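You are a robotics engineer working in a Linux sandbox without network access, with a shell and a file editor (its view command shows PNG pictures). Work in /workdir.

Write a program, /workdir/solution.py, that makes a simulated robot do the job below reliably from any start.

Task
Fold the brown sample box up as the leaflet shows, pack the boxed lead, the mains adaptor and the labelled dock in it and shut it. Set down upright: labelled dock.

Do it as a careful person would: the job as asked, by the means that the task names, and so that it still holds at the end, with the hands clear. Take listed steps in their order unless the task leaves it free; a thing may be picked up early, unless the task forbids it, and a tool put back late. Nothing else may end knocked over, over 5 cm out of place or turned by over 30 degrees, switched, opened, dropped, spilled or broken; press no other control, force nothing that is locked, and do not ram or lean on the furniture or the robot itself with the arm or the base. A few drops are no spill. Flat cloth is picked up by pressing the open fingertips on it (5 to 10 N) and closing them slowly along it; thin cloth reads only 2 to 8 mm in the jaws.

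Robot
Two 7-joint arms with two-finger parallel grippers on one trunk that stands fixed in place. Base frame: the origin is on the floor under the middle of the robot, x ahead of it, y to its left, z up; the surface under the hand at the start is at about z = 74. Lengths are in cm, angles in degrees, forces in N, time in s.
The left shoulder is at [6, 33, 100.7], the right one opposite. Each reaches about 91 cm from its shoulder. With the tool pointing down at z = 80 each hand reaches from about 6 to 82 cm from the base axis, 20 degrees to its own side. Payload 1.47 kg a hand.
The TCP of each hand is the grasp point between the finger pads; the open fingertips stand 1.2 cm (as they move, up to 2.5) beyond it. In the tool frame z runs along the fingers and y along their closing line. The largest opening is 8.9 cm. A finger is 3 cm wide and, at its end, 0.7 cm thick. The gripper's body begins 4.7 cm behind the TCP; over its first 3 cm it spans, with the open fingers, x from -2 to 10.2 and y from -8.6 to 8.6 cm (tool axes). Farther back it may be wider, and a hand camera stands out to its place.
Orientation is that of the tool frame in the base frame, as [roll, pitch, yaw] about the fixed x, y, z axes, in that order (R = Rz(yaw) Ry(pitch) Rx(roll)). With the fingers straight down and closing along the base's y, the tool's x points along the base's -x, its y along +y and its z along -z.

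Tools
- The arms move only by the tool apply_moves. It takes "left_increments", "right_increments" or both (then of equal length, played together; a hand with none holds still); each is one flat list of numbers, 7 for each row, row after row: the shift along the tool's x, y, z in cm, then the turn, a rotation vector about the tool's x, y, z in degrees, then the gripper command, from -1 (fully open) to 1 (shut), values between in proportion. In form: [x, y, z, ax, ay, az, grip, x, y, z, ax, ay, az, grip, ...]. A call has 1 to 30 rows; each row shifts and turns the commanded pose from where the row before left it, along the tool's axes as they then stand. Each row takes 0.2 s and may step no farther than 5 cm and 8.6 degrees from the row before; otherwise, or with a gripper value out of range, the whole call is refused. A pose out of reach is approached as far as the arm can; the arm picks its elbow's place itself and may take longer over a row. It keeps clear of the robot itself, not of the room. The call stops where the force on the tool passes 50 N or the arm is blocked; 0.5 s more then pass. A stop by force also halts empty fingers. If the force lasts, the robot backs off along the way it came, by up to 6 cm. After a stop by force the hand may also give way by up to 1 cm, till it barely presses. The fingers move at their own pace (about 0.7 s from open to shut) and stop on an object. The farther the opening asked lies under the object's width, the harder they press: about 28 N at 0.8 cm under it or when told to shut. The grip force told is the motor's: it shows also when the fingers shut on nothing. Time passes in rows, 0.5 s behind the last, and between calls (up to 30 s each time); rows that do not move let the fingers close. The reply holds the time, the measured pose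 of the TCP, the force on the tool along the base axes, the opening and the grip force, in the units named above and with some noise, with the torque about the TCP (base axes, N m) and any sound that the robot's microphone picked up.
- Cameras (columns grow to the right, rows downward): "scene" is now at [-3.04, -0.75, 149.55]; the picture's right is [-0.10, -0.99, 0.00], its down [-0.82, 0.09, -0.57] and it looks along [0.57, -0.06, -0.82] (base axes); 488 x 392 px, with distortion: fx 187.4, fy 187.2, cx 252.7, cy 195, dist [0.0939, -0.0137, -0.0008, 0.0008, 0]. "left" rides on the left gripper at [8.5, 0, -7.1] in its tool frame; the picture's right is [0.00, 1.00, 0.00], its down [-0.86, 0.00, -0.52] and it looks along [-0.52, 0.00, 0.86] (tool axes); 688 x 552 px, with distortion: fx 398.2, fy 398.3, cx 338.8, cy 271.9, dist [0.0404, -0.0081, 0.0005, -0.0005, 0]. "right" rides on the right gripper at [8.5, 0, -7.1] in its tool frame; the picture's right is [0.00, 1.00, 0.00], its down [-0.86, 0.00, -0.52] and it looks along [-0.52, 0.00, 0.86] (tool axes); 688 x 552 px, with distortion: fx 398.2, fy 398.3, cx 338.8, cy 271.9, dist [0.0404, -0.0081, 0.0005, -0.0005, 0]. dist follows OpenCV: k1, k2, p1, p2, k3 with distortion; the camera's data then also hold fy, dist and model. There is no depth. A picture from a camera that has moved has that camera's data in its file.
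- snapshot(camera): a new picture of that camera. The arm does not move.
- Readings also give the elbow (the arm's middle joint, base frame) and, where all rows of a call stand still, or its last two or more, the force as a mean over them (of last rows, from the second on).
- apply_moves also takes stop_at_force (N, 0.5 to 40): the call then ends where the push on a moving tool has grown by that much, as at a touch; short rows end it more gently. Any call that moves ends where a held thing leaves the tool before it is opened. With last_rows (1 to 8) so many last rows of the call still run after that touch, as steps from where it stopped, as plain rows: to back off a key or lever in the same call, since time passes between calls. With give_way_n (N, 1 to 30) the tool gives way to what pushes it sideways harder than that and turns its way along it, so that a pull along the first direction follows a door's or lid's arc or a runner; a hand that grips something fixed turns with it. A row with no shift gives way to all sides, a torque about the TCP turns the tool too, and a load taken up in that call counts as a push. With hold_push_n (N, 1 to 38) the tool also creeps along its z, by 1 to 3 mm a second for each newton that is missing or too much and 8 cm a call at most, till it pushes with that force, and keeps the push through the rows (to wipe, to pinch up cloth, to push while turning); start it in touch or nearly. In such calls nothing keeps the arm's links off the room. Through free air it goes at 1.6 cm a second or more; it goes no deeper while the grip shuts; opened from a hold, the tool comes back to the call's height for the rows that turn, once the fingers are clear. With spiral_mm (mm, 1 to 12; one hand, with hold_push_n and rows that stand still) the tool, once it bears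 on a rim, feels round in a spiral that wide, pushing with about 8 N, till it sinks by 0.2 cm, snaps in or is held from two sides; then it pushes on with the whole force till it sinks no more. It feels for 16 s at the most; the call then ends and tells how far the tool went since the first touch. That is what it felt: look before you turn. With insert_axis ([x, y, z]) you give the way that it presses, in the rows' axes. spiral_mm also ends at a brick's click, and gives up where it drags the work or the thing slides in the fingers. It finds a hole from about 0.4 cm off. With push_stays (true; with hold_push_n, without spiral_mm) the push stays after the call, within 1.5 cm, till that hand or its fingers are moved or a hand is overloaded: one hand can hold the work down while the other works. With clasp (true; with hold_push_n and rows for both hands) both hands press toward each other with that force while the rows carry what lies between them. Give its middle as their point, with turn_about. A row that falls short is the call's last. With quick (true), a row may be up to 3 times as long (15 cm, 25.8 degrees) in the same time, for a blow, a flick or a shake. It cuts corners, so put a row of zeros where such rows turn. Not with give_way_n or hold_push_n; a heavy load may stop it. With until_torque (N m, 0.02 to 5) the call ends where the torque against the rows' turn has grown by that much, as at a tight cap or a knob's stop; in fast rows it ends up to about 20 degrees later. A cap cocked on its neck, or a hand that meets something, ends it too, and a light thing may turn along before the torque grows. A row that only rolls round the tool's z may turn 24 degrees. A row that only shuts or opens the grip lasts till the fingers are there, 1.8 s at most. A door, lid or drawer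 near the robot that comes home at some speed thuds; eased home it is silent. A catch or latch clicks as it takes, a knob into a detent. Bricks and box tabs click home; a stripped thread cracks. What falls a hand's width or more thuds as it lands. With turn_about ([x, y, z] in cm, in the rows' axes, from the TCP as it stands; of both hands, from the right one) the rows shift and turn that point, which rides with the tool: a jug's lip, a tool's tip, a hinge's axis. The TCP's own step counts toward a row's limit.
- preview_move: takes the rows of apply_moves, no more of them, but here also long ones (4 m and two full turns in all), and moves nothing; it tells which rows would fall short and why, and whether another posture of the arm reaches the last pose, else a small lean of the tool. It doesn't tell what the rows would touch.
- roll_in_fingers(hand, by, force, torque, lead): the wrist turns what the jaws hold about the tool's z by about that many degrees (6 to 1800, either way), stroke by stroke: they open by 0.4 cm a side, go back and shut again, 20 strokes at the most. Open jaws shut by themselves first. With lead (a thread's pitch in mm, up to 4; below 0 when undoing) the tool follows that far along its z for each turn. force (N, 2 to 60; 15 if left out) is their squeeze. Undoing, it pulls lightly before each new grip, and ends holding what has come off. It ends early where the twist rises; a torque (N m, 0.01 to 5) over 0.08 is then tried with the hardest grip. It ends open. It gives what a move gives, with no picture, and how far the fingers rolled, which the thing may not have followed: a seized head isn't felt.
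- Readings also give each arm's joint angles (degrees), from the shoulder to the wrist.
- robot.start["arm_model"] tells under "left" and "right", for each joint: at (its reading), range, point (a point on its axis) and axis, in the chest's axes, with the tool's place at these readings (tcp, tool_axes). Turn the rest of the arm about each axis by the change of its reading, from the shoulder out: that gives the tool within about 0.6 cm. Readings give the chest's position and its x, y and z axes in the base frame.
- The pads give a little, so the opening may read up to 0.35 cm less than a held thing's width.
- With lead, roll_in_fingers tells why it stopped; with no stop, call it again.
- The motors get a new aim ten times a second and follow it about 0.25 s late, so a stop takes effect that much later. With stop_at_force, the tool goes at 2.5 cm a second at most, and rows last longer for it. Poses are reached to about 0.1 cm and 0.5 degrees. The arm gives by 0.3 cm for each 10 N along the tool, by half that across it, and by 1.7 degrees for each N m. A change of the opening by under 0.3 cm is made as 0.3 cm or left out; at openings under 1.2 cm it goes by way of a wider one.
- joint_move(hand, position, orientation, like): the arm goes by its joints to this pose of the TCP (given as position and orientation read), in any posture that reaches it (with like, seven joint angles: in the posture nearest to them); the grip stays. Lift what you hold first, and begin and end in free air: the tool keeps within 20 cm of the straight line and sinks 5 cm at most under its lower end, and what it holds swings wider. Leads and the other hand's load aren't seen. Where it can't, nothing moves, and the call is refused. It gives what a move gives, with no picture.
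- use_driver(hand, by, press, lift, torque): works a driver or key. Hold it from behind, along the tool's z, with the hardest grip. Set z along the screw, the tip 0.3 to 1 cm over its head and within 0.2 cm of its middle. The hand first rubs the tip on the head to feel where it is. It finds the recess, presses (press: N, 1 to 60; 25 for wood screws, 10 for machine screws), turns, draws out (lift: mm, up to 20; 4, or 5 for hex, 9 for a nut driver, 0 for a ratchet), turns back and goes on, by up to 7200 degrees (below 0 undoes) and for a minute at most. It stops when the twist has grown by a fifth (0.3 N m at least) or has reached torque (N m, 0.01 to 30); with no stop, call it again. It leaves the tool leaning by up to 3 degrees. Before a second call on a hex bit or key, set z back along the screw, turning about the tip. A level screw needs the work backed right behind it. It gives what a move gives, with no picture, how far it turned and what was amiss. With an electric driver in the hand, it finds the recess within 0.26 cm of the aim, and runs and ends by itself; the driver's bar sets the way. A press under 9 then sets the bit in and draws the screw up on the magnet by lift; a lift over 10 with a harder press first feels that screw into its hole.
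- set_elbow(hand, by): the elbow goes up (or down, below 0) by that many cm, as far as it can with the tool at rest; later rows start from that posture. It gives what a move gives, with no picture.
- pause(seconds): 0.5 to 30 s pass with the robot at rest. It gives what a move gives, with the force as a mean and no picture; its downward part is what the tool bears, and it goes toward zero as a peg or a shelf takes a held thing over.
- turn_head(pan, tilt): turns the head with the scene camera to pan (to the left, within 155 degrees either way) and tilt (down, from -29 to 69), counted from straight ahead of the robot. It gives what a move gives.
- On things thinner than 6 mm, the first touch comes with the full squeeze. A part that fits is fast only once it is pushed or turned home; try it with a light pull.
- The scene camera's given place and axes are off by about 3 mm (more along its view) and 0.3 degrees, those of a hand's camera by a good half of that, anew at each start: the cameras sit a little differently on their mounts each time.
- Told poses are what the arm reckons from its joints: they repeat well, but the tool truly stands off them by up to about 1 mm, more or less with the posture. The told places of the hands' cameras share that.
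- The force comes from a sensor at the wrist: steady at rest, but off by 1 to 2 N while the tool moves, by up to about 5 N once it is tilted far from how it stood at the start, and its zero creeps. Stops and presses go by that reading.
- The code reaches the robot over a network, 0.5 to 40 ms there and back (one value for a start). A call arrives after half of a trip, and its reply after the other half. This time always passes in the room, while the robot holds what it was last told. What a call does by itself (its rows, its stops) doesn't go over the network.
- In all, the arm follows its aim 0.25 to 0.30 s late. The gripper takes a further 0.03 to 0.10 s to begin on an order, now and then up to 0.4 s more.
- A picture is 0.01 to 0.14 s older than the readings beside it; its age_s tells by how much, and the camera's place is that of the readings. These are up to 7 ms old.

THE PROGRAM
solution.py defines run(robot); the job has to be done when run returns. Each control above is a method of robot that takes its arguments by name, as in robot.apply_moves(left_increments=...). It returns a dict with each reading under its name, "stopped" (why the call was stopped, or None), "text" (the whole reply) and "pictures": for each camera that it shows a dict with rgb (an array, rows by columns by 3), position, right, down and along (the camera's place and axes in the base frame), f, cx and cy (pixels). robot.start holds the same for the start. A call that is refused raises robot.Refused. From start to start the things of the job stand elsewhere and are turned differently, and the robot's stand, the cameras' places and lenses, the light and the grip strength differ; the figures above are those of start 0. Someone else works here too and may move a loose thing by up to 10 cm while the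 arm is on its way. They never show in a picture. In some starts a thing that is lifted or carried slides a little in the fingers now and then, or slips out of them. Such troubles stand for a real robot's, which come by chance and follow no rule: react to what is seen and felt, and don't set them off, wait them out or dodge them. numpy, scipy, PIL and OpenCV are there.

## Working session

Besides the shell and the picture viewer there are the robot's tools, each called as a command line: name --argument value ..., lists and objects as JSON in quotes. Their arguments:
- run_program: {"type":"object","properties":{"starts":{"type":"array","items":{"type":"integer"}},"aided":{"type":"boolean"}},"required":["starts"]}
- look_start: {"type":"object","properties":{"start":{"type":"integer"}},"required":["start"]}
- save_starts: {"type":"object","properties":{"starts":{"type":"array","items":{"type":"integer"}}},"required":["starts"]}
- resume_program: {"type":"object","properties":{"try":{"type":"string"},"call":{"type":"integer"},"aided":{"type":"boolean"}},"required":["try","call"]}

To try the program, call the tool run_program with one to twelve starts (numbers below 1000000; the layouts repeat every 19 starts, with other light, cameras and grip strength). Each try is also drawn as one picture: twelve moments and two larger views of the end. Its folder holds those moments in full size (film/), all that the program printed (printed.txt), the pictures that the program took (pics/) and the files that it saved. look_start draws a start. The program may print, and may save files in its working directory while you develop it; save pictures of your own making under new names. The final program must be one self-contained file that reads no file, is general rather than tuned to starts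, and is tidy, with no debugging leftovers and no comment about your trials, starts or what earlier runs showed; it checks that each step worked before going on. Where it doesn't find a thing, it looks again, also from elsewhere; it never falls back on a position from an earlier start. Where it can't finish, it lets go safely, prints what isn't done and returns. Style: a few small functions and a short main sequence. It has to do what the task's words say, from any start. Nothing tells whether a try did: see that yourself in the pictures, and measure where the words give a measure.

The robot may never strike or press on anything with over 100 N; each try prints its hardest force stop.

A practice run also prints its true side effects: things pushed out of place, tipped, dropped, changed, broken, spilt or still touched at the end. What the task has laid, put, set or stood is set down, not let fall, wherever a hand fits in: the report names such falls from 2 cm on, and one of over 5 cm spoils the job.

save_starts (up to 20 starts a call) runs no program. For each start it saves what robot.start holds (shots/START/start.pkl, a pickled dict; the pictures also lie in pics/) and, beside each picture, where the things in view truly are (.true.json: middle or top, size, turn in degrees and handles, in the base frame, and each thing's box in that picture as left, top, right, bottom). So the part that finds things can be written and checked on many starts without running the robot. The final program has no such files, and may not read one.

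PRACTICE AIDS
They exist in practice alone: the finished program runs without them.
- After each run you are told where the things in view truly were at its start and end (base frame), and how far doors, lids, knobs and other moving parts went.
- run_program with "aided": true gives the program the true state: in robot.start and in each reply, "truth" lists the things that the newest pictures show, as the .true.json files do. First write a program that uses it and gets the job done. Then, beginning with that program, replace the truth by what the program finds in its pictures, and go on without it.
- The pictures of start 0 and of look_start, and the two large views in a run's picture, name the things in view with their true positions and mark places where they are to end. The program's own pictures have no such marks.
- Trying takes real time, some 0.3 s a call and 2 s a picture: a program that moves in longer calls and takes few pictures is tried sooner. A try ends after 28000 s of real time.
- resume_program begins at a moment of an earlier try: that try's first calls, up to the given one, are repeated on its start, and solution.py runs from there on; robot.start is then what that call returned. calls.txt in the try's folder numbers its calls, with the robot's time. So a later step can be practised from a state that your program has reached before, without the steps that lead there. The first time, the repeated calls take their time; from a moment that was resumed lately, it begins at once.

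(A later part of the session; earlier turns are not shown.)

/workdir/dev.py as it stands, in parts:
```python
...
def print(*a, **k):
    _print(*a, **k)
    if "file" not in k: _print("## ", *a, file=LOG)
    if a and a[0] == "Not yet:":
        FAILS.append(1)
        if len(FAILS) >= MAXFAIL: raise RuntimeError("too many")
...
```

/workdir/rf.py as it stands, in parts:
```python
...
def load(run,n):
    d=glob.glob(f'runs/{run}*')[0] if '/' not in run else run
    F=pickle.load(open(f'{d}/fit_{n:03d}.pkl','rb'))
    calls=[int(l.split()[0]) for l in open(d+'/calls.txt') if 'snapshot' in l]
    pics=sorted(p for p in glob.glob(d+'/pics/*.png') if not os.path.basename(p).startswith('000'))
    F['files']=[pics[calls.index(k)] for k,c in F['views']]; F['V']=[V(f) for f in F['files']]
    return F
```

```bash
cd /workdir && cat src/e_steps.py src/f_pack.py
```

```text
# ---------------------------------------------------------------- folding

def find_box(job):
    """Find the blank, lay it along the table's edge and learn from it how the cameras sit."""
    def action(_):
        job.slide_to("near")
        views = [job.view("scene")]
        for hand, u in zip(PARK, (2, -22) if job.state["yaw"] > 0 else (-14, 14)):
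            views += [job.above(hand, u, camera) for camera in (X, job.far * Y, -X)]
            job.park(hand)
        job.check(*views, free={(camera, i): error for camera in MOUNT_ERROR for i, error in enumerate(MOUNT_ERROR[camera])})
        return True
    job.survey()
    job.insist(action)


def bend(job, name, panel, prepare, top, wanted, along=()):
    """Prise a flat panel up and fold it, farther each time, till it rests at the wanted angle."""
    def action(attempt):
        prepare()
        job.look(panel.hand, panel.crease[0])
        if job.state[name] < 10:
            panel.prise()
        panel.fold(top + min(2 * max(wanted + 2 - job.state[name], 0), 8) * (job.state[name] > 45))
        job.look(panel.hand, panel.crease[0])
        return job.state[name] >= wanted - 2 * attempt
    job.shapes = [{name: angle, **{other: -15 * (angle > 70) for other in along}} for angle in (0, 20, 40, 55, 70, 80, 90)]
    job.insist(action, 4)


def fold_sides(job):
    end = job.end("left")
    for s, station in ((-job.far, "near"), (job.far, "work")):
        def prepare():
            job.slide_to(station)
            job.hold("right", -5 * end, 26)
        panel = Panel(job, "left", (3 * end, 11.15 * s), s * Y, 6.35)
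        bend(job, ("side", s), panel, prepare, 160, 85, [("ear", e, s) for e in (1, -1)])


def fold_ear(job, e, s, station):
    """Take an ear between the fingers from above and swing it in."""
    def fork(angle, height, opening):
        """The farther the swing, the more the fingers lean in, or the ear would lever its side wall out."""
        swing = np.clip((angle - 40) / 80, 0, 1)
        up, lean = (np.array([0, *(cs(job.state["side", s] * (1 - swing) + end * swing) * (s, 1))]) for end in (90, 97))
        tip = (8.32 * e, 11.15 * s, HALF) + 4 * rot(up, -e * s * angle) @ (e * X) + height * up
        camera = -s * job.far * rot(lean, -e * s * angle) @ (e * X)
        return job.pose(tip, np.c_[camera, np.cross(camera, lean), -lean], opening)

    def action(_):
        job.slide_to(station, 1.5)
        job.hold("right", -28 if job.state["yaw"] > 0 else 20, 15, -6 * s)
        job.look("left", 5 * e, e * X)
        angle = min(job.state["ear", e, s], 60)
        job.travel("left", fork(angle, 9, 5.5))
        if job.move("left", fork(angle, 3.5, 5.5), step=0.5, stop_at_force=8):
            raise Trouble("the fingers missed the ear")
        job.move("left", fork(angle, 3.5, 0.6), settle=4)
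        job.move("left", *[fork(a, 3.5, 0.6) for a in np.linspace(angle, 145, 22)], settle=2)
        job.call("pause", seconds=6)
        job.move("left", *[fork(a, 3.5, 0.6) for a in np.linspace(145, 83, 9)], fork(83, 3.5, 2), fork(83, 11, 2), step=2)
        job.state["ear", e, s] = 83
        job.look("left", 5 * e, e * X)
        return job.state["ear", e, s] > 60
    job.shapes = [{("ear", e, s): angle} for angle in (83, *range(-50, 40, 8))]
    job.insist(action)


def fold_ears(job):
    for s, station in ((job.far, "work"), (-job.far, "near")):
        for e in (job.end("left"), job.end("right")):
            fold_ear(job, e, s, station)


def roll_inner_wall(job, hand):
    """With one finger outside the front wall, roll the inner wall down with the other and press its tabs home."""
    def outside(angle):
        return job.finger(*((8.65, HALF) + 5.1 * cs(angle) + HALF * cs(angle - 90)), 48, 8.8, 4.4)

    def rolled(angle):
        (u, z), lean = (7.9, 6.5) + 4 * cs(angle) + HALF * cs(angle - 90), (260 - angle) / 4
        opening = (8.9 - u) / cs(lean)[0]
        return job.finger(8.9, z - opening * cs(lean)[1], lean, opening, opening / 2)

    def slanted(z, opening):
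        return job.pose((8.3, 2 * job.far, z), rot(X, 30 * job.far) @ down(job.far * Y), opening)

    start = min(job.state["front"], 60) - 12
    job.travel(hand, backed(outside(start), 9))
    job.move(hand, outside(start), step=1.5)
    job.move(hand, *map(outside, np.linspace(start, 88, 12)), *[job.finger(8.95, 5.1, lean, 5.8, 2.9) for lean in (48, 48, 48, 48, 30)], step=0.5, turn=3, settle=1)
    jammed = job.move(hand, *map(rolled, range(180, 261, 5)), step=0.2, turn=2, settle=1, stop_at_force=18)
    if jammed or job.reading[hand + "_opening"] > 3:
        raise Trouble("the inner wall catches on the ears")
    job.move(hand, moved(slanted(2.6, 1.9), job.axis(-0.4 * X)), step=0.5, turn=4, settle=1)
    job.move(hand, slanted(2.4, 1.0), settle=3)
    zero, z, push = job.force(hand), 1.9, 0
    while z > -1.5 and push < 38 and "click" not in job.heard:
        z -= 0.3 if push < 30 else 0.2
        job.move(hand, slanted(z, 1.0 if push < 18 else 0.3), step=0.15, settle=2)
        push = np.linalg.norm(job.force(hand) - zero)
    job.move(hand, slanted(2.2, 0.3), settle=1)
    job.move(hand, slanted(2.2, 3.5), settle=3)


def seat_wall_top(job):
    job.pin(job.hand(1), job.finger(7.9, 7.3), 38)
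    job.rise(job.hand(1))


def fold_front(job):
    hand = job.hand(1)
    panel = Panel(job, hand, (8.65, 0), X, 12.95)

    def prepare():
        job.slide_to("work", 3)
        job.hold(job.hand(-1), -4, 24)
        job.look(hand, 14)

    def raise_wall(_):
        prepare()
        if job.state["front"] < 5:
            panel.prise()
        panel.sweep(80)
        circle = [job.finger(*((8.6, 6.6) + 5 * cs(angle))) for angle in range(90, 227, 8)]
        job.move(hand, *circle, step=0.4, settle=10, stop_at_force=20)
        reached = np.argmin([np.linalg.norm(pose[0] - job.aim[hand][0]) for pose in circle])
        job.move(hand, *circle[reached::-2], job.finger(14, 13), step=1.5)
        job.look(hand, 14)
        return job.state["front"] > 35 and job.state["top"] + job.state["inner"] > 55

    def roll(attempt):
        if attempt:
            prepare()
        if job.state["inner"] < 85:
            roll_inner_wall(job, hand)
            job.look(hand, 8)
        return job.state["front"] > 80

    stages = ((0, 0, 0), (10, 5, 0), (45, 8, 4), (52, 31, 55), (52, 37, 70), (90, 80, 100))
    job.shapes = [dict(zip(("front", "top", "inner"), angles)) for angles in stages]
    job.insist(raise_wall)
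    job.insist(roll, 4)
    seat_wall_top(job)
    job.state.update(front=90, top=90, inner=90)


def fold_back(job):
    """Tip the box back by its front wall, so that the table bends the back wall up."""
    def action(_):
        job.take_front_wall()
        tipped = [job.tipped(job.aim["left"], angle) for angle in range(0, 81, 5)]
        job.move("left", *tipped, step=1.5)
        job.call("pause", seconds=4)
        job.move("left", *tipped[::-1], step=1.5, settle=1)
        job.grip("left", 3)
        job.survey()
        return job.state["back"] > 6
    job.shapes = []
    job.postures = [{"base": tipped * angle, "back": angle} for tipped in (0, 1) for angle in (0.1, 6, 12, 18, 25, 33)]
    job.insist(action)


def bend_lid(job):
    """Bend the flap and the wings while the front hand pins the lid."""
    def pin(station, u, lean):
        job.carry_to(station)
        job.pin(job.hand(1), job.finger(u, 0.8, lean), 25)

    hand = job.hand(-1)
    bend(job, "flap", Panel(job, hand, (-31.26, 0), -X, 5.44), lambda: pin("lid", -23, 40), 102, 52)
    for s, station in ((-job.far, "lid"), (job.far, "pack")):
        bend(job, ("wing", s), Panel(job, hand, (-25.2, 10.7 * s), s * Y, 5.6), lambda: pin(station, -17.5, 25), 158, 87)


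# ---------------------------------------------------------------- packing

def sight(job, item, pose):
    """Look for an item from a pose of the right hand; if it shows, note where it lies."""
    job.travel("right", within_reach("right", pose))
    found, match = fit_item(job.view("right"), {**job.state, **item})
    item.update({key: found[key] for key in ("x", "y", "yaw") if match > 0.55})
    return match > 0.55


def grasp_pose(item, height):
    camera, opening = np.r_[cs((item["yaw"] + 65) % 180 - 65), 0], item["width"] + 2.1
    return np.array([item["x"], item["y"], TABLE + height + reach(opening)]), down(camera), opening


def locate(job, item):
    """Search the tray, the box and the table between them, and end over the item with the jaws square to it."""
    box = job.point((0, 0, 0))[:2]
    for x, y in (job.tray, box - (0, 4), (job.tray + box) / 2, job.tray + (10, 6), job.tray + (-6, 6)):
        job.park("right")
        if sight(job, item, (np.array([x, y, TABLE + 28]), rot(Y, -20) @ down(X), OPEN)):
            for _ in range(3):
                place = np.array([item["x"], item["y"]])
                if not sight(job, item, grasp_pose(item, 17)):
                    break
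                if np.linalg.norm(place - (item["x"], item["y"])) < 1.5:
                    return
    raise Trouble("it is not to be seen")


def pick(job, item):
    job.move("right", grasp_pose(item, 8))
    if job.move("right", grasp_pose(item, 0.7), step=0.5, stop_at_force=5) and job.aim["right"][0][2] > grasp_pose(item, 1.2)[0][2]:
        raise Trouble("the fingers came down on something")
    job.grip("right", item["width"] - item["squeeze"])
    if not job.holds("right"):
        job.grip("right", 1.5)
    if not job.holds("right"):
        raise Trouble("the fingers missed it")


def set_down(job, goal):
    """Lower what the right hand holds till it stands, and let go."""
    if not job.move("right", moved(goal, 1.2 * Z), step=0.5, stop_at_force=4, carrying=True):
        job.move("right", moved(goal, -0.6 * Z), step=0.12, stop_at_force=3, carrying=True)
    job.grip("right", job.reading["right_opening"] + 1.4)


def carry(job, goal):
    """Take what the right hand holds over the card to its place; after trouble, take it back."""
    start = job.aim["right"]
    corners = np.vstack([solid.reshape(-1, 3) for solid in box_solids(job.state)])
    lift = (corners[corners[:, 1] < job.state["y"] + 12, 2].max() - TABLE + 1.5) * Z
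    try:
        job.move("right", moved(start, lift), moved(goal, lift), step=2, turn=6, settle=1, carrying=True)
        job.confirm()
    except Trouble:
        if job.holds("right"):
            job.move("right", moved(start, lift), step=2, turn=6, carrying=True)
            set_down(job, start)
        raise
    set_down(job, goal)


def pack_item(job, item):
    def action(_):
        job.carry_to("pack", flat=True)
        locate(job, item)
        pick(job, item)
        u, beyond = item["place"]
        goal = job.pose((u, job.far * beyond, 0.6), down(job.end("left") * X), job.aim["right"][2])
        carry(job, goal)
        return sight(job, item, moved(job.aim["right"], 17 * Z)) and np.linalg.norm(goal[0][:2] - (item["x"], item["y"])) < 2
    job.insist(action, 5)


def pack(job):
    job.shapes = []
    job.survey()
    for item in ITEMS.values():
        pack_item(job, {**item, "x": job.tray[0], "y": job.tray[1], "yaw": 0.0})


# ---------------------------------------------------------------- shutting

def raise_lid(job):
    """Swing the lid up by its near wing, so that it comes to rest high enough for a finger to get under it."""
    hand, s = job.hand(-1), -job.far
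    job.park(job.hand(1))
    job.look(hand, -22)
    flat = job.pose((-22.4, s * (10.7 + 3.4 * cs(job.state["wing", s])[0]), 3.6), rot(Y, -50) @ down(X))
    at = lambda angle, opening: opened(job.tipped(flat, -angle), opening)
    rest = job.state["back"]
    job.travel(hand, backed(at(rest, 4), 8))
    if job.move(hand, at(rest, 4), step=0.5, stop_at_force=8):
        raise Trouble("the fingers missed the wing")
    job.grip(hand, 0)
    job.move(hand, *[at(angle, 0) for angle in np.linspace(rest, 78, 16)], step=1.5)
    job.call("pause", seconds=3)
    job.move(hand, *[at(angle, 0) for angle in np.linspace(78, 32, 11)], step=1.5)
    job.grip(hand, 3)
    job.move(hand, backed(job.aim[hand], 14))


def close_lid(job):
    """The back hand turns the lid over; the front hand keeps the box from sliding and tucks the flap in."""
    front, back = job.hand(1), job.hand(-1)

    def ahead(u, z):
        return job.pose((u, 0, z), rot(Y, 30) @ down(X), 7, (-1.6, 0, 0))

    def behind(wall, lid, along, lean=55):
        point = (-8.65, HALF) + 6.3 * cs(180 - wall) + along * cs(180 - wall - lid) + HALF * cs(270 - wall - lid)
        return job.finger(*point, -lean, forward=0.6)

    def on_flap(lid, flap, along):
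        return ahead(*((-8.65, 6.45) + 16.31 * cs(90 - lid) + along * cs(90 - lid - flap) + HALF * cs(180 - lid - flap)))

    job.travel(front, ahead(13, 5.3))
    job.move(front, ahead(8.9, 5.3), step=1)
    job.travel(back, job.finger(-35, 9, -47, forward=0.6))
    job.move(back, job.finger(-34, 2.7, -47, forward=0.6), job.finger(-29, 2.7, -47, forward=0.6), step=1.5)
    job.move(back, *[behind(wall, 0, 14, 47) for wall in np.linspace(15, 55, 6)],
             *[behind(wall, 0, along) for wall, along in np.linspace((55, 14), (90, 6), 7)], step=1.2, settle=1)
    job.move(back, *[behind(91, lid, 6 + max(lid - 36, 0) / 10) for lid in range(5, 56, 5)], step=0.4, settle=1)
    job.move(front, ahead(12.5, 5.5), ahead(12.5, 15.5), on_flap(60, 35, 4.3), step=2, settle=1)
    tuck = ((60, 58, 4.3), (61, 70, 4.1), (62, 82, 3.9), (63, 94, 3.7), (65, 105, 3.5), (70, 105, 3.3), (75, 105, 3.1))
    job.play([{front: on_flap(*stage), back: behind(91, stage[0] - 3, 2 + stage[0] / 10)} for stage in tuck], step=0.25, settle=2)
    job.move(front, ahead(12, 9), ahead(12, 5.3), ahead(9, 5.3), step=1.5)
    if job.move(back, *[behind(91, lid, 9.5 + (lid - 72) / 4.5, 55 - (lid - 72) / 1.2) for lid in (78, 83, 87, 89)], step=0.3, stop_at_force=14):
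        raise Trouble("the lid catches on something")
    job.move(back, job.aim[back], settle=15, hold_push_n=12, insert_axis=(-job.aim[back][1][2]).tolist())
    job.rise(back)
    job.move(front, ahead(14, 6))
    job.park(back)


def shut(job):
    def action(_):
        if job.state["back"] < 18:
            raise_lid(job)
        job.look(job.hand(1), 5)
        if job.state["back"] < 12:
            return False
        close_lid(job)
        job.look(job.hand(1), 5)
        return job.state["lid"] > 84
    job.postures = [{"base": 0, "back": back, "lid": lid, "flap": 87 if lid > 80 else 60} for back, lid in
                    ((90, 91), (90, 75), (88, 58), (75, 45), (60, 30), (45, 20), (33, 0), (25, 0), (18, 0), (12, 0), (5, 0))]
    job.insist(action, 4)
    seat_wall_top(job)
    job.survey()
    if job.state["lid"] < 80:
        raise Trouble("the lid has sprung open")


STEPS = {"finding the blank": find_box, "folding the sides": fold_sides, "folding the ears": fold_ears,
         "folding the front wall": fold_front, "folding the back wall": fold_back,
         "bending the flap and the wings": bend_lid, "packing": pack, "shutting the lid": shut}


def run(robot):
    job, left_to_do = Job(robot), list(STEPS)
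    try:
        for name, step in STEPS.items():
            step(job)
            left_to_do.remove(name)
        print("The box is folded, packed and shut.")
    except Trouble as trouble:
        print(f"Not done: {', '.join(left_to_do)} ({trouble}).")
        with contextlib.suppress(Trouble):
            job.park("left", "right")
```

```bash
cd /workdir && cat mk.py dev.py extra.py lg.sh
```

```text
"""mk.py final | mk.py PLAN_EXPR [run_dir call]  -> solution.py"""
import sys,glob
src=''.join(open(f).read() for f in sorted(glob.glob('src/*.py')))
if sys.argv[1]!='final':
    call,data=0,None
    if len(sys.argv)>2:
        call=int(sys.argv[3]); data=open(glob.glob(f'runs/{sys.argv[2]}*/cp_{call:03d}.pkl')[0],'rb').read()
    plan=sys.argv[1]
    if ':' in plan and 'lambda' not in plan: plan=f'list(STEPS.values())[{plan}]'
    extra=open('extra.py').read() if glob.glob('extra.py') else ''
    src+=open('dev.py').read()+extra+f'\nRESUME_CALL, RESUME = {call}, {data!r}\nPLAN = lambda: {plan}\n'
compile(src,'solution.py','exec'); open('solution.py','w').write(src)


# ================================================================ development wrapper (not in the final file)
import os, pickle, sys, time, traceback
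np.set_printoptions(precision=1, suppress=True, linewidth=200)
LOG = open("log.txt", "w", buffering=1)
TRUE = {"side": "%s side", "wing": "%s lid wing", "front": "front wall", "top": "wall top", "inner": "inner wall",
        "back": "back wall", "lid": "lid", "flap": "lid flap"}
def true_name(k):
    lr = lambda s: "right" if s > 0 else "left"
    if isinstance(k, str): return TRUE.get(k)
    if k[0] == "ear": return f"{lr(k[2])} {'front' if k[1] > 0 else 'back'} ear"
    return TRUE[k[0]] % lr(k[1])
def short(k): return k[:2] if isinstance(k, str) else k[0][0] + "".join("+" if x > 0 else "-" for x in k[1:])
def log(*a): print(*a, file=LOG)
def where():
    f, n = sys._getframe(), []
    while f: n.append(f.f_code.co_name); f = f.f_back
    skip = ("play", "move", "insist", "action", "run", "<module>", "<lambda>", "call", "where", "control", "dev_insist", "_run", "dev_fits", "<listcomp>", "dev_main")
    n = n[:n.index("run")] if "run" in n else n
    return "<".join([x for x in n if x not in skip][:3])
class Proxy:
    def __init__(s, robot, n):
        s.robot, s.start, s.Refused, s.n, s.T, s.t = robot, robot.start, robot.Refused, n, {}, 0
        s.note(robot.start)
    def note(s, r):
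        t = r.get("truth", []); t = t if isinstance(t, list) else t["things"]
        for x in t: s.T[x["name"].replace("brown sample box ", "")] = x
        s.t = r.get("t", s.t)
    def changes(s):
        out, seen = [], s.__dict__.setdefault("seen", {})
        for k in PANELS:
            t = s.T.get(true_name(k), {}).get("now")
            if t is not None and abs(t - seen.get(k, 0)) >= 1: seen[k] = t; out.append(f"{short(k)}={t:.0f}")
        for k, t in s.T.items():
            if "now" not in t and "centre" in t:
                p = np.array([*t["centre"], t.get("yaw", 0), t.get("tilt", 0)])
                if k not in seen: seen[k] = p
                if max(abs(p - seen[k]) / (0.4, 0.4, 0.4, 3, 3)) > 1: seen[k] = p; out.append(f"{k.split()[-1]}{p}")
        return "{" + " ".join(out) + "}" if out else ""
    def __getattr__(s, name):
        def control(**k):
            try: r = getattr(s.robot, name)(**k)
            except s.Refused as e:
                log("REFUSED", name, where(), e); raise
            s.n += 1; s.note(r)
            w = where(); hands = [h for h in PARK if h + "_increments" in k or k.get("hand") == h]
            txt = " ".join(f"{h[0]}{np.array(r[h + '_position'])} F{np.array(r.get(h + '_mean force', r[h + '_force']))} w{r[h + '_opening']:.1f}/{r[h + '_finger_force']:.0f}"
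                           + (f" q{np.round(r[h + '_joint angles']).astype(int)} e{np.array(r[h + '_elbow'])}" if name != "apply_moves" or w.startswith("travel") else "") for h in hands)
            odd = [l for l in r.get("text", "").split("\n") if l and not l.startswith(("t:", "left_", "right_", "chest", "head", "stopped", "STOPPED", "stops so far", "truth", "taken")) and "joints allow" not in l]
            log(f"{s.n} {s.t:.0f}s {name[:5]} {k.get('camera', '')} {where()} {txt}", s.changes(), "STOP " + r["stopped"] if r.get("stopped") else "", "!! " + " | ".join(odd)[:300] if odd else "")
            return r
        return control
def compare(job, state):
    T = job.robot.T; b = T.get("brown sample box")
    out = f"({state['x']:.1f},{state['y']:.1f},{state['yaw']:.1f})"
    if b: out += f" err({state['x'] - b['centre'][0]:.1f},{state['y'] - b['centre'][1]:.1f},{wrap(state['yaw'] - b['yaw'] + 90):.1f}) tilt {state['base']:.0f}/{b['tilt']}"
    for k in PANELS:
        if k == "base": continue
        t = T.get(true_name(k), {}).get("now")
        if abs(state[k]) > 0.5 or t and abs(t) > 1.5: out += f" {short(k)}={state[k]:.0f}" + (f"/{t:.0f}" if t is not None else "")
    return out
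_fit_box, _refine, _insist, _fit_item, _run = fit_box, refine, Job.insist, fit_item, run
JOB, FITTED = [], []
def refine(*a):
    FITTED.append(_refine(*a)); return FITTED[-1]
def fit_box(views, state, doubts, free=()):
    before, t0 = dict(state), time.time()
    good = _fit_box(views, state, doubts, free)
    job = JOB[0]
    pickle.dump(dict(before=before, after=state, doubts=doubts, free=free, views=[v.n for v in views], truth=job.robot.T), open(f"fit_{job.robot.n:03d}.pkl", "wb"))
    log("   FIT" if good else "   BADFIT", f"{FITTED[-1]:.0f}cm {time.time() - t0:.1f}s", compare(job, state))
    if free: log("   mounts", np.round(100 * np.array([state[k] for k in dict(free)])).astype(int))
    return good
def fit_item(view, state):
    state, score = _fit_item(view, state)
    name = [k for k in ITEMS if ITEMS[k]["colour"] == state["colour"]][0]; t = JOB[0].robot.T.get(name)
    log("   ITEM", name, f"score {score:.2f} ({state['x']:.1f},{state['y']:.1f},{state['yaw']:.0f})", t and (t["centre"], t["yaw"], t["tilt"]))
    return state, score
_view = Job.view
def dev_view(job, camera):
    v = _view(job, camera); v.n = (job.robot.n, camera); return v
Job.view = dev_view
def checkpoint(job, tag):
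    data = {k: v for k, v in vars(job).items() if k not in ("robot", "reading")}
    pickle.dump(data, open(f"cp_{job.robot.n:03d}.pkl", "wb")); log(f"== CP {job.robot.n} {tag}")
def dev_insist(job, action, *a):
    checkpoint(job, where()); return _insist(job, action, *a)
Job.insist = dev_insist
_print = print
def print(*a, **k):
    _print(*a, **k)
    if "file" not in k: _print("## ", *a, file=LOG)
    if a and a[0] == "Not yet:":
        FAILS.append(1)
        if len(FAILS) >= MAXFAIL: raise RuntimeError("too many")
FAILS, MAXFAIL = [], 3
def run(robot):
    log(os.getcwd(), sys.argv, [k for k in robot.start if "left" not in k and "right" not in k])
    job = Job(Proxy(robot, RESUME_CALL)); JOB.append(job)
    if RESUME: vars(job).update(pickle.loads(RESUME))
    try:
        for step in PLAN():
            checkpoint(job, "STEP " + step.__name__); step(job)
        print("DONE")
    except Trouble as trouble:
        print("TROUBLE", trouble); log(traceback.format_exc()[-900:])
    except Exception:
        print(traceback.format_exc()[-300:]); log(traceback.format_exc()[-1500:])
    checkpoint(job, "END")
    for c in ("scene",): job.view(c)
    print(f"t={job.robot.t:.0f} calls={job.robot.n}", compare(job, job.state))
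PINCH, DWELL = 0.7, 12
def shirt(job):
    job.survey()
    job.robot.snapshot(camera="scene")
    job.above("left", -25, X)
    job.pin("left", job.finger(-4, 0.8, -15), 15)
    job.view("scene")
    for i in range(4):
        job.drag(["left"], np.array([-1.2, -3.5, 0]), 0, hold_push_n=15)
    job.survey()
    job.above("left", -30, X)
LAYOUTS = {0: (54.1, 20.8), 1: (39.5, 22.0), 2: (49.3, 22.7), 3: (47.6, 16.8), 4: (47.7, 21.6), 5: (42.7, 27.3), 6: (48.8, 29.3), 7: (53.5, 25.0), 8: (35.4, 20.0), 9: (50.9, 33.8), 10: (57.1, 26.3), 11: (59.5, 28.0), 12: (57.3, 33.4), 13: (44.6, 25.9), 14: (47.4, 26.8), 15: (44.5, 28.0), 16: (53.4, 24.5), 17: (42.6, 20.2), 18: (44.5, 24.1)}
def layout():
    c = JOB[0].robot.T["brown sample box"]["centre"][:2]
    return min(LAYOUTS, key=lambda i: np.linalg.norm(np.subtract(LAYOUTS[i], c)))
def plan():
    global PINCH, DWELL
    START = layout()
    PINCH, DWELL = (0.7, 0.3)[START % 2], (12, 0)[START // 2 % 2]
    log("layout", START, PINCH, DWELL)
    return [shirt] if START in (6, 9) else list(STEPS.values())
#!/bin/bash
# lg.sh run from to
awk -v a=$2 -v b=$3 '{n=$1+0; if ($1 ~ /^[0-9]+$/) cur=n; if (cur>=a && cur<=b) print}' runs/$1*/log.txt | sed -e 's/  */ /g; s/\[ /[/g; s/ \]/]/g; s/apply //' | cut -c1-${4:-230}
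```

```bash
cd /workdir && ls runs | tail -20 && ls shots | head -40 && ls shots/6 shots/9 && cat sub.py && cat dry.py
```

```text
033_start5
034_start5
035_start5
036_start5
037_start5
038_start5
039_start5
040_start5
041_start5
041_start6
042_start10
042_start11
042_start5
042_start8
043_start0
043_start10
043_start11
043_start5
043_start6
044_start0
0
1
10
11
12
13
14
15
16
17
18
2
3
4
5
6
7
8
9
shots/6:
pics
start.pkl

shots/9:
pics
start.pkl
def sub(p,*pairs):
    s=open(p).read()
    for a,b in pairs:
        assert s.count(a)==1,(p,a,s.count(a)); s=s.replace(a,b)
    open(p,'w').write(s)
"""kinematic dry run of the real program on all layouts: reach + code errors"""
import sys,glob,json,pickle
exec(''.join(open(f).read() for f in sorted(glob.glob('src/*.py'))))
Rot=Rotation
def unit(v): v=np.array(v,float); return v/np.linalg.norm(v)
exec(open('kin.py').read())
np.set_printoptions(precision=1,suppress=True,linewidth=200)
EDGE=dict(zip(range(19),[30,25,25,30,20,20,19,30,20,19,40,40,24,20,30,30,29,25,20]))
YT=dict(zip(range(19),[-18,-17,-22,-27,-19,-16,-12,-13,-22,-8,-16,-17,-16,-15,-11,-13,-14,-24,-15]))
class Fake:
    class Refused(Exception): pass
    def __init__(s,i):
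        s.start=pickle.load(open(f'shots/{i}/start.pkl','rb')); s.K={h:Kin(s.start,h) for h in PARK}; s.t=0; s.bad={}; s.calls=0; s.pics=0
        s.q={h:np.radians(s.start[h+'_joint angles']) for h in PARK}; s.w={h:OPEN for h in PARK}
        s.P={h:(np.array(s.start[h+'_position']),Rot.from_euler('xyz',s.start[h+'_orientation'],degrees=True).as_matrix()) for h in PARK}
    def reply(s,dt=0):
        s.t+=dt; s.calls+=1; r={'stopped':None,'text':''}
        for h in PARK: r.update({h+'_position':s.P[h][0],h+'_orientation':Rot.from_matrix(s.P[h][1]).as_euler('xyz',degrees=True),h+'_force':[0,0,0],h+'_opening':max(s.w[h],0.9 if s.w[h]>0.2 else 0),h+'_finger_force':20})
        return r
    def note(s,h,e):
        if e>0.3:
            f=sys._getframe(); n=[]
            while f: n.append(f"{f.f_code.co_name}"); f=f.f_back
            k=h[0]+':'+'<'.join(x for x in n[3:] if x not in('play','move','insist','action','run','<module>','<lambda>'))
            if e>s.bad.get(k,(0,))[0]: s.bad[k]=(round(e,1),s.P[h][0].round(0),np.degrees(s.q[h]).round(0))
    def apply_moves(s,**k):
        for h in PARK:
            if h+'_increments' not in k: continue
            rows=np.reshape(k[h+'_increments'],(-1,7)); assert len(rows)<=30
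            for j,r in enumerate(rows):
                assert np.linalg.norm(r[:3])<=5 and np.linalg.norm(r[3:6])<=8.6,r
                p,R=s.P[h]; s.P[h]=(p+R@r[:3],R@Rot.from_rotvec(r[3:6],degrees=True).as_matrix()); s.w[h]=(1-r[6])*OPEN/2
                if j%4==3 or j==len(rows)-1:
                    s.q[h],e=s.K[h].ik(*s.P[h],s.q[h],pull=0.05,n=12); s.note(h,e)
        return s.reply(0.2*len(rows)+0.5)
    def joint_move(s,hand,position,orientation,like):
        s.P[hand]=(np.array(position,float),Rot.from_euler('xyz',orientation,degrees=True).as_matrix()); s.q[hand],e=s.K[hand].ik(*s.P[hand],np.radians(like))
        if VERB: print(hand,np.degrees(s.q[hand]),e)
        return s.reply(3)
    def pause(s,seconds): return s.reply(seconds)
    def turn_head(s,**k): return s.reply(0.5)
VERB=0; PINCH,DWELL=0.7,0
def view(s,c): s.robot.pics+=1
Job.view=view
def fits(s,*v,free=()): return True
Job.fits=fits
def survey(s):
    s.park('left','right'); s.robot.pics+=1
    if s.edge is None:
        B=T['brown sample box']; s.state.update(x=B['centre'][0],y=B['centre'][1],yaw=wrap(B['yaw']-90)); s.edge,s.tray,s.tray_end=EDGE[I],np.array(T['mains adaptor']['centre'][:2]),YT[I]
Job.survey=survey
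def after(obj,name,fn):
    f=getattr(obj,name) if obj else globals()[name]
    def g(*a,**k): r=f(*a,**k); fn(*a); return r
    g.__code__=g.__code__.replace(co_name='<lambda>')
    setattr(obj,name,g) if obj else globals().__setitem__(name,g)
after(Panel,'fold',lambda p,top:p.job.state.update({k:(58 if k=='flap' else 90) for k in list(p.job.shapes[0])[:1]}))
def bumped(j,h,*p):
    if j.shapes and len(j.shapes[0])==1 and list(j.shapes[0])[0][0]=='ear' and abs(p[-1][2]-2)<.01: j.state.update(j.shapes[0])
after(Panel,'sweep',lambda p,top:top==80 and p.job.state.update(front=52,top=31,inner=55))
after(None,'roll_inner_wall',lambda j,h:j.state.update(front=90,top=80,inner=100))
after(Job,'take_front_wall',lambda j:j.state.update(back=10))
after(None,'raise_lid',lambda j:j.state.update(back=28))
after(None,'close_lid',lambda j:j.state.update(back=90,lid=91))
def fit_item(v,it):
    k=[k for k in ITEMS if ITEMS[k]['colour']==it['colour']][0]; p=R_.P['right'][0]; t=T[k]
    if p[1]>YT[I]+5: it.update(x=p[0],y=p[1])
    else: it.update(x=t['centre'][0],y=t['centre'][1],yaw=t['yaw']+90*(k=='labelled dock'))
    return it,1
Job.confirm=lambda s:None
for I in map(int,sys.argv[1:]):
    T={t['name']:t for f in('scene','right') for t in json.load(open(f'shots/{I}/pics/000_{f}.true.json'))['things']}
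    R_=Fake(I); out=[]; _print=print; print=lambda *a:out.append(a); run(R_); print=_print
    print(I,'t=%d calls=%d pics=%d'%(R_.t,R_.calls,R_.pics),[o for o in out if o[0]!='Packing the'])
    for k,v in R_.bad.items(): print('    ',k,*v)
```

```bash
cd /workdir && cat lib.py | head -80; for s in 6 9 10; do python3 - <<E
import json,glob
f=glob.glob('shots/$s/pics/*scene*.true.json')[0]
d=json.load(open(f)); d=d if isinstance(d,list) else d['things']
print($s)
for t in d:
    if 'now' not in t: print('  ',{k:v for k,v in t.items() if k not in ('box',)})
E
done
```

```text
import json,numpy as np,cv2
def loadpic(p):
    d=json.load(open(p+'.json')); d={k:(np.array(v) if isinstance(v,list) else v) for k,v in d.items()}
    d['rgb']=cv2.imread(p+'.png')[:,:,::-1].copy(); return d
def project(pic,P):
    Q=np.asarray(P,float)-pic['position']
    z=Q@pic['along']; x=Q@pic['right']/z; y=Q@pic['down']/z
    k1,k2,p1,p2,k3=pic['dist']; r2=x*x+y*y; f=1+k1*r2+k2*r2*r2+k3*r2**3
    u=pic['f']*(x*f+2*p1*x*y+p2*(r2+2*x*x))+pic['cx']; v=pic['fy']*(y*f+p1*(r2+2*y*y)+2*p2*x*y)+pic['cy']
    bad=(z<=0)|(r2>3.5)
    return np.where(bad,-1e4,u),np.where(bad,-1e4,v)
def ortho(pic,o,ex,ey,xr,yr,res):
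    X,Y=np.meshgrid(np.arange(*xr,res),np.arange(*yr,res))
    P=np.array(o)+X[...,None]*np.array(ex)+Y[...,None]*np.array(ey)
    u,v=project(pic,P)
    return cv2.remap(pic['rgb'],u.astype('f'),v.astype('f'),cv2.INTER_CUBIC)
6
   {'name': 'brown sample box', 'centre': [48.8, 29.3, 74.2], 'size': [22.3, 17.3, 0.3], 'yaw': -31.0, 'tilt': 0, 'foot_top_z': [74.0, 74.3]}
   {'name': 'boxed lead', 'centre': [55.9, -33.7, 75.4], 'size': [7.8, 4.6, 2.0], 'yaw': -156.0, 'tilt': 0, 'foot_top_z': [74.4, 76.4]}
   {'name': 'brown sample box inside', 'top': [48.9, 29.4, 74.3], 'size': [19.6, 13.6], 'yaw': -31.0}
   {'name': 'mains adaptor', 'centre': [52.8, -26.1, 75.7], 'size': [4.6, 3.8, 2.6], 'yaw': -161.0, 'tilt': 0, 'foot_top_z': [74.4, 77.0]}
   {'name': 'labelled dock', 'centre': [49.5, -18.2, 76.8], 'size': [4.4, 6.6, 4.8], 'yaw': -154.0, 'tilt': 0, 'foot_top_z': [74.4, 79.2]}
   {'name': 'yellow tray', 'centre': [52.8, -26.1, 74.6], 'size': [11.0, 27.0, 1.2], 'yaw': -158.0, 'tilt': 0, 'foot_top_z': [74.0, 75.2]}
   {'name': 'polishing cloth', 'centre': [74.4, -37.8, 76.2], 'corners': [[83.4, -43.3, 75.6], [85.9, -39.0, 74.1], [67.6, -31.9, 74.2], [64.8, -38.6, 74.1]], 'top_z': 80.1, 'own_corners': [[74.2, -35.4, 74.3], [64.8, -38.6, 74.1], [76.6, -34.5, 79.1], [85.9, -39.0, 74.1]], 'lies_open': 0.19}
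9
   {'name': 'brown sample box', 'centre': [50.9, 33.8, 74.3], 'size': [22.3, 17.3, 0.3], 'yaw': -13.0, 'tilt': 1, 'foot_top_z': [74.0, 74.5]}
   {'name': 'boxed lead', 'centre': [42.1, -24.4, 75.4], 'size': [7.8, 4.6, 2.0], 'yaw': -124.0, 'tilt': 0, 'foot_top_z': [74.4, 76.4]}
   {'name': 'brown sample box inside', 'top': [50.9, 33.9, 74.4], 'size': [19.6, 13.6], 'yaw': -13.0}
   {'name': 'mains adaptor', 'centre': [35.5, -19.5, 75.7], 'size': [4.6, 3.8, 2.6], 'yaw': -129.0, 'tilt': 0, 'foot_top_z': [74.4, 77.0]}
   {'name': 'labelled dock', 'centre': [28.6, -14.6, 76.8], 'size': [4.4, 6.6, 4.8], 'yaw': -122.0, 'tilt': 0, 'foot_top_z': [74.4, 79.2]}
   {'name': 'yellow tray', 'centre': [35.5, -19.5, 74.6], 'size': [11.0, 27.0, 1.2], 'yaw': -126.0, 'tilt': 0, 'foot_top_z': [74.0, 75.2]}
   {'name': 'box leaflet', 'centre': [79.5, 22.5, 87.3], 'size': [42.0, 19.3, 26.5], 'yaw': -94.0, 'tilt': 0, 'foot_top_z': [74.0, 100.5]}
10
   {'name': 'brown sample box', 'centre': [57.1, 26.3, 74.1], 'size': [22.3, 17.3, 0.3], 'yaw': -20.0, 'tilt': 0, 'foot_top_z': [74.0, 74.3]}
   {'name': 'boxed lead', 'centre': [58.2, -38.2, 75.4], 'size': [7.8, 4.6, 2.0], 'yaw': -167.0, 'tilt': 0, 'foot_top_z': [74.4, 76.4]}
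   {'name': 'brown sample box inside', 'top': [57.1, 26.5, 74.3], 'size': [19.6, 13.6], 'yaw': -20.0}
   {'name': 'mains adaptor', 'centre': [56.7, -30.2, 75.7], 'size': [4.6, 3.8, 2.6], 'yaw': -172.0, 'tilt': 0, 'foot_top_z': [74.4, 77.0]}
   {'name': 'labelled dock', 'centre': [55.0, -21.8, 76.8], 'size': [4.4, 6.6, 4.8], 'yaw': -165.0, 'tilt': 0, 'foot_top_z': [74.4, 79.2]}
   {'name': 'yellow tray', 'centre': [56.7, -30.2, 74.6], 'size': [11.0, 27.0, 1.2], 'yaw': -169.0, 'tilt': 0, 'foot_top_z': [74.0, 75.2]}
```

```bash
cd /workdir && ls runs/043_start6 runs/043_start6/pics runs/041_start6 | head -80; cat runs/043_start6/log.txt | cut -c1-260 | head -70
```

```text
runs/041_start6:
calls.txt
cp_000.pkl
cp_006.pkl
cp_192.pkl
film
film.png
fit_006.pkl
fit_021.pkl
fit_036.pkl
fit_051.pkl
fit_066.pkl
fit_068.pkl
fit_083.pkl
fit_098.pkl
fit_113.pkl
fit_128.pkl
fit_130.pkl
fit_145.pkl
fit_160.pkl
fit_175.pkl
fit_190.pkl
fit_192.pkl
log.txt
pics
printed.txt
solution.py

runs/043_start6:
calls.txt
cp_000.pkl
cp_022.pkl
film
film.png
fit_004.pkl
fit_020.pkl
log.txt
pics
printed.txt
solution.py

runs/043_start6/pics:
000_left.json
000_left.png
000_right.json
000_right.png
000_scene.json
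000_scene.png
005_scene.json
005_scene.png
006_scene.json
006_scene.png
008_left.json
008_left.png
014_scene.json
014_scene.png
025_scene.json
025_scene.png
028_left.json
028_left.png
029_scene.json
029_scene.png
layout 6 0.7 0
== CP 0 STEP shirt
1 3s joint  park<survey<shirt l[ 40.   58.1 102. ] F[-0.1 -0.3 -0.1] w8.9/0 q[-34 -11  -2 120   0  71 -36] e[  5.7  33.  130.5]   
2 7s joint  park<survey<shirt r[ 54. -31. 102.] F[-0.3  0.3  0.4] w8.9/0 q[ 22   1 -20 108   0  72   2] e[ 11.5 -32.7 130. ]   
3 8s turn_  survey<shirt    
4 8s snaps scene view<dev_view<survey    
   FIT 161cm 0.0s (48.8,29.2,-121.5) err(-0.0,-0.1,-0.5) tilt 0/0
5 8s snaps scene shirt    
6 13s apply  travel<above<shirt l[ 61.9  50.5 100.4] F[ 0.   0.2 -0.1] w0.0/21 q[ -29   23   15   82   -6   76 -135] e[ 20.6  39.5 125.8]   
7 13s snaps left view<dev_view<above    
8 18s apply  travel<press<pin l[51.1 33.2 84.1] F[-0.2  0.   0. ] w0.0/22 q[-17  13  12 122  12  54 -44] e[ 17.5  35.3 128.1]   
9 21s apply  press<pin<shirt l[51.1 33.2 77.1] F[-0.2  0.1  0.1] w0.0/22   
10 23s apply  press<pin<shirt l[51.2 33.2 76.7] F[-5.1 -0.  13.5] w0.0/22   
11 23s snaps scene view<dev_view<shirt    
12 26s apply  drag<shirt l[50.3 30.1 76.7] F[ 1.7  4.9 10. ] w0.0/22 {box[ 48.5  27.1  74.1 -31.    0. ]}  
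13 28s apply  drag<shirt l[49.1 26.7 76.7] F[ 1.7  5.3 10.2] w0.0/23 {box[ 47.9  24.8  74.1 -30.    0. ]}  
14 30s apply  drag<shirt l[47.9 23.1 76.7] F[ 0.5  5.4 10.9] w0.0/22 {box[ 47.4  22.7  74.1 -30.    0. ]}  
15 32s apply  drag<shirt l[46.7 19.6 76.7] F[ 1.6  4.7 10.3] w0.0/22 {box[ 46.9  20.6  74.1 -29.    0. ]}  
16 34s apply  rise<park<survey l[46.4 19.4 91.4] F[-0.2 -0.1 -0.3] w0.0/23   
17 35s apply  rise<park<survey l[46.4 19.4 98.1] F[-0.1  0.  -0.4] w0.0/22   
18 36s joint  park<survey<shirt l[ 39.8  58.3 102. ] F[-0.3  0.6 -0.1] w0.0/22 q[-35 -11  -2 120   0  71 -37] e[  5.7  33.  130.5] {fl=-1 t-shirt[70.7 57.4 78.   0.   0. ]}  
19 37s turn_  survey<shirt    
20 37s snaps scene view<dev_view<survey    
   FIT 160cm 0.0s (46.8,20.5,-119.3) err(-0.1,-0.1,-0.3) tilt 0/0
21 42s apply  travel<above<shirt l[ 61.7  46.3 100.2] F[-0.1  0.1  0.1] w0.0/22 q[ -27   20   16   86   -6   75 -129] e[ 19.8  38.3 126.5]   
22 42s snaps left view<dev_view<above    
##  DONE
== CP 22 END
23 42s snaps scene view<dev_view    
##  t=42 calls=23 (46.8,20.5,-119.3) err(-0.1,-0.1,-0.3) tilt 0/0
```

look_start --start 9

```text
t: 0.0
left_position: [40.22, 22.89, 104.12]
left_orientation: [180.0, 0.0, -179.9]
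left_force: [0.0, 0.0, 0.0]
left_torque: [0.0, 0.0, 0.0]
left_opening: 8.87
left_finger_force: 0.0
left_joint angles: [76.9, -37.9, -45.4, 126.5, -26.2, 82.9, -138.3]
left_elbow: [6.21, 48.6, 126.11]
right_position: [37.72, -10.52, 107.41]
right_orientation: [-180.0, 0.0, 179.9]
right_force: [0.0, 0.0, 0.0]
right_torque: [0.0, 0.0, 0.0]
right_opening: 8.87
right_finger_force: 0.1
right_joint angles: [48.7, -17.8, -11.2, 117.1, -3.5, 80.4, -141.4]
right_elbow: [4.09, -36.7, 130.19]
chest position: [0.0, 0.03, 100.7]
chest axes: [[1.0, -0.0004, 0.0], [0.0004, 1.0, 0.0], [0.0, 0.0, 1.0]]
head pan, tilt: [9.9, 59.2]
pictures: runs/045_start9/pics/000_scene.png, runs/045_start9/pics/000_right.png, runs/045_start9/pics/000_left.png
```

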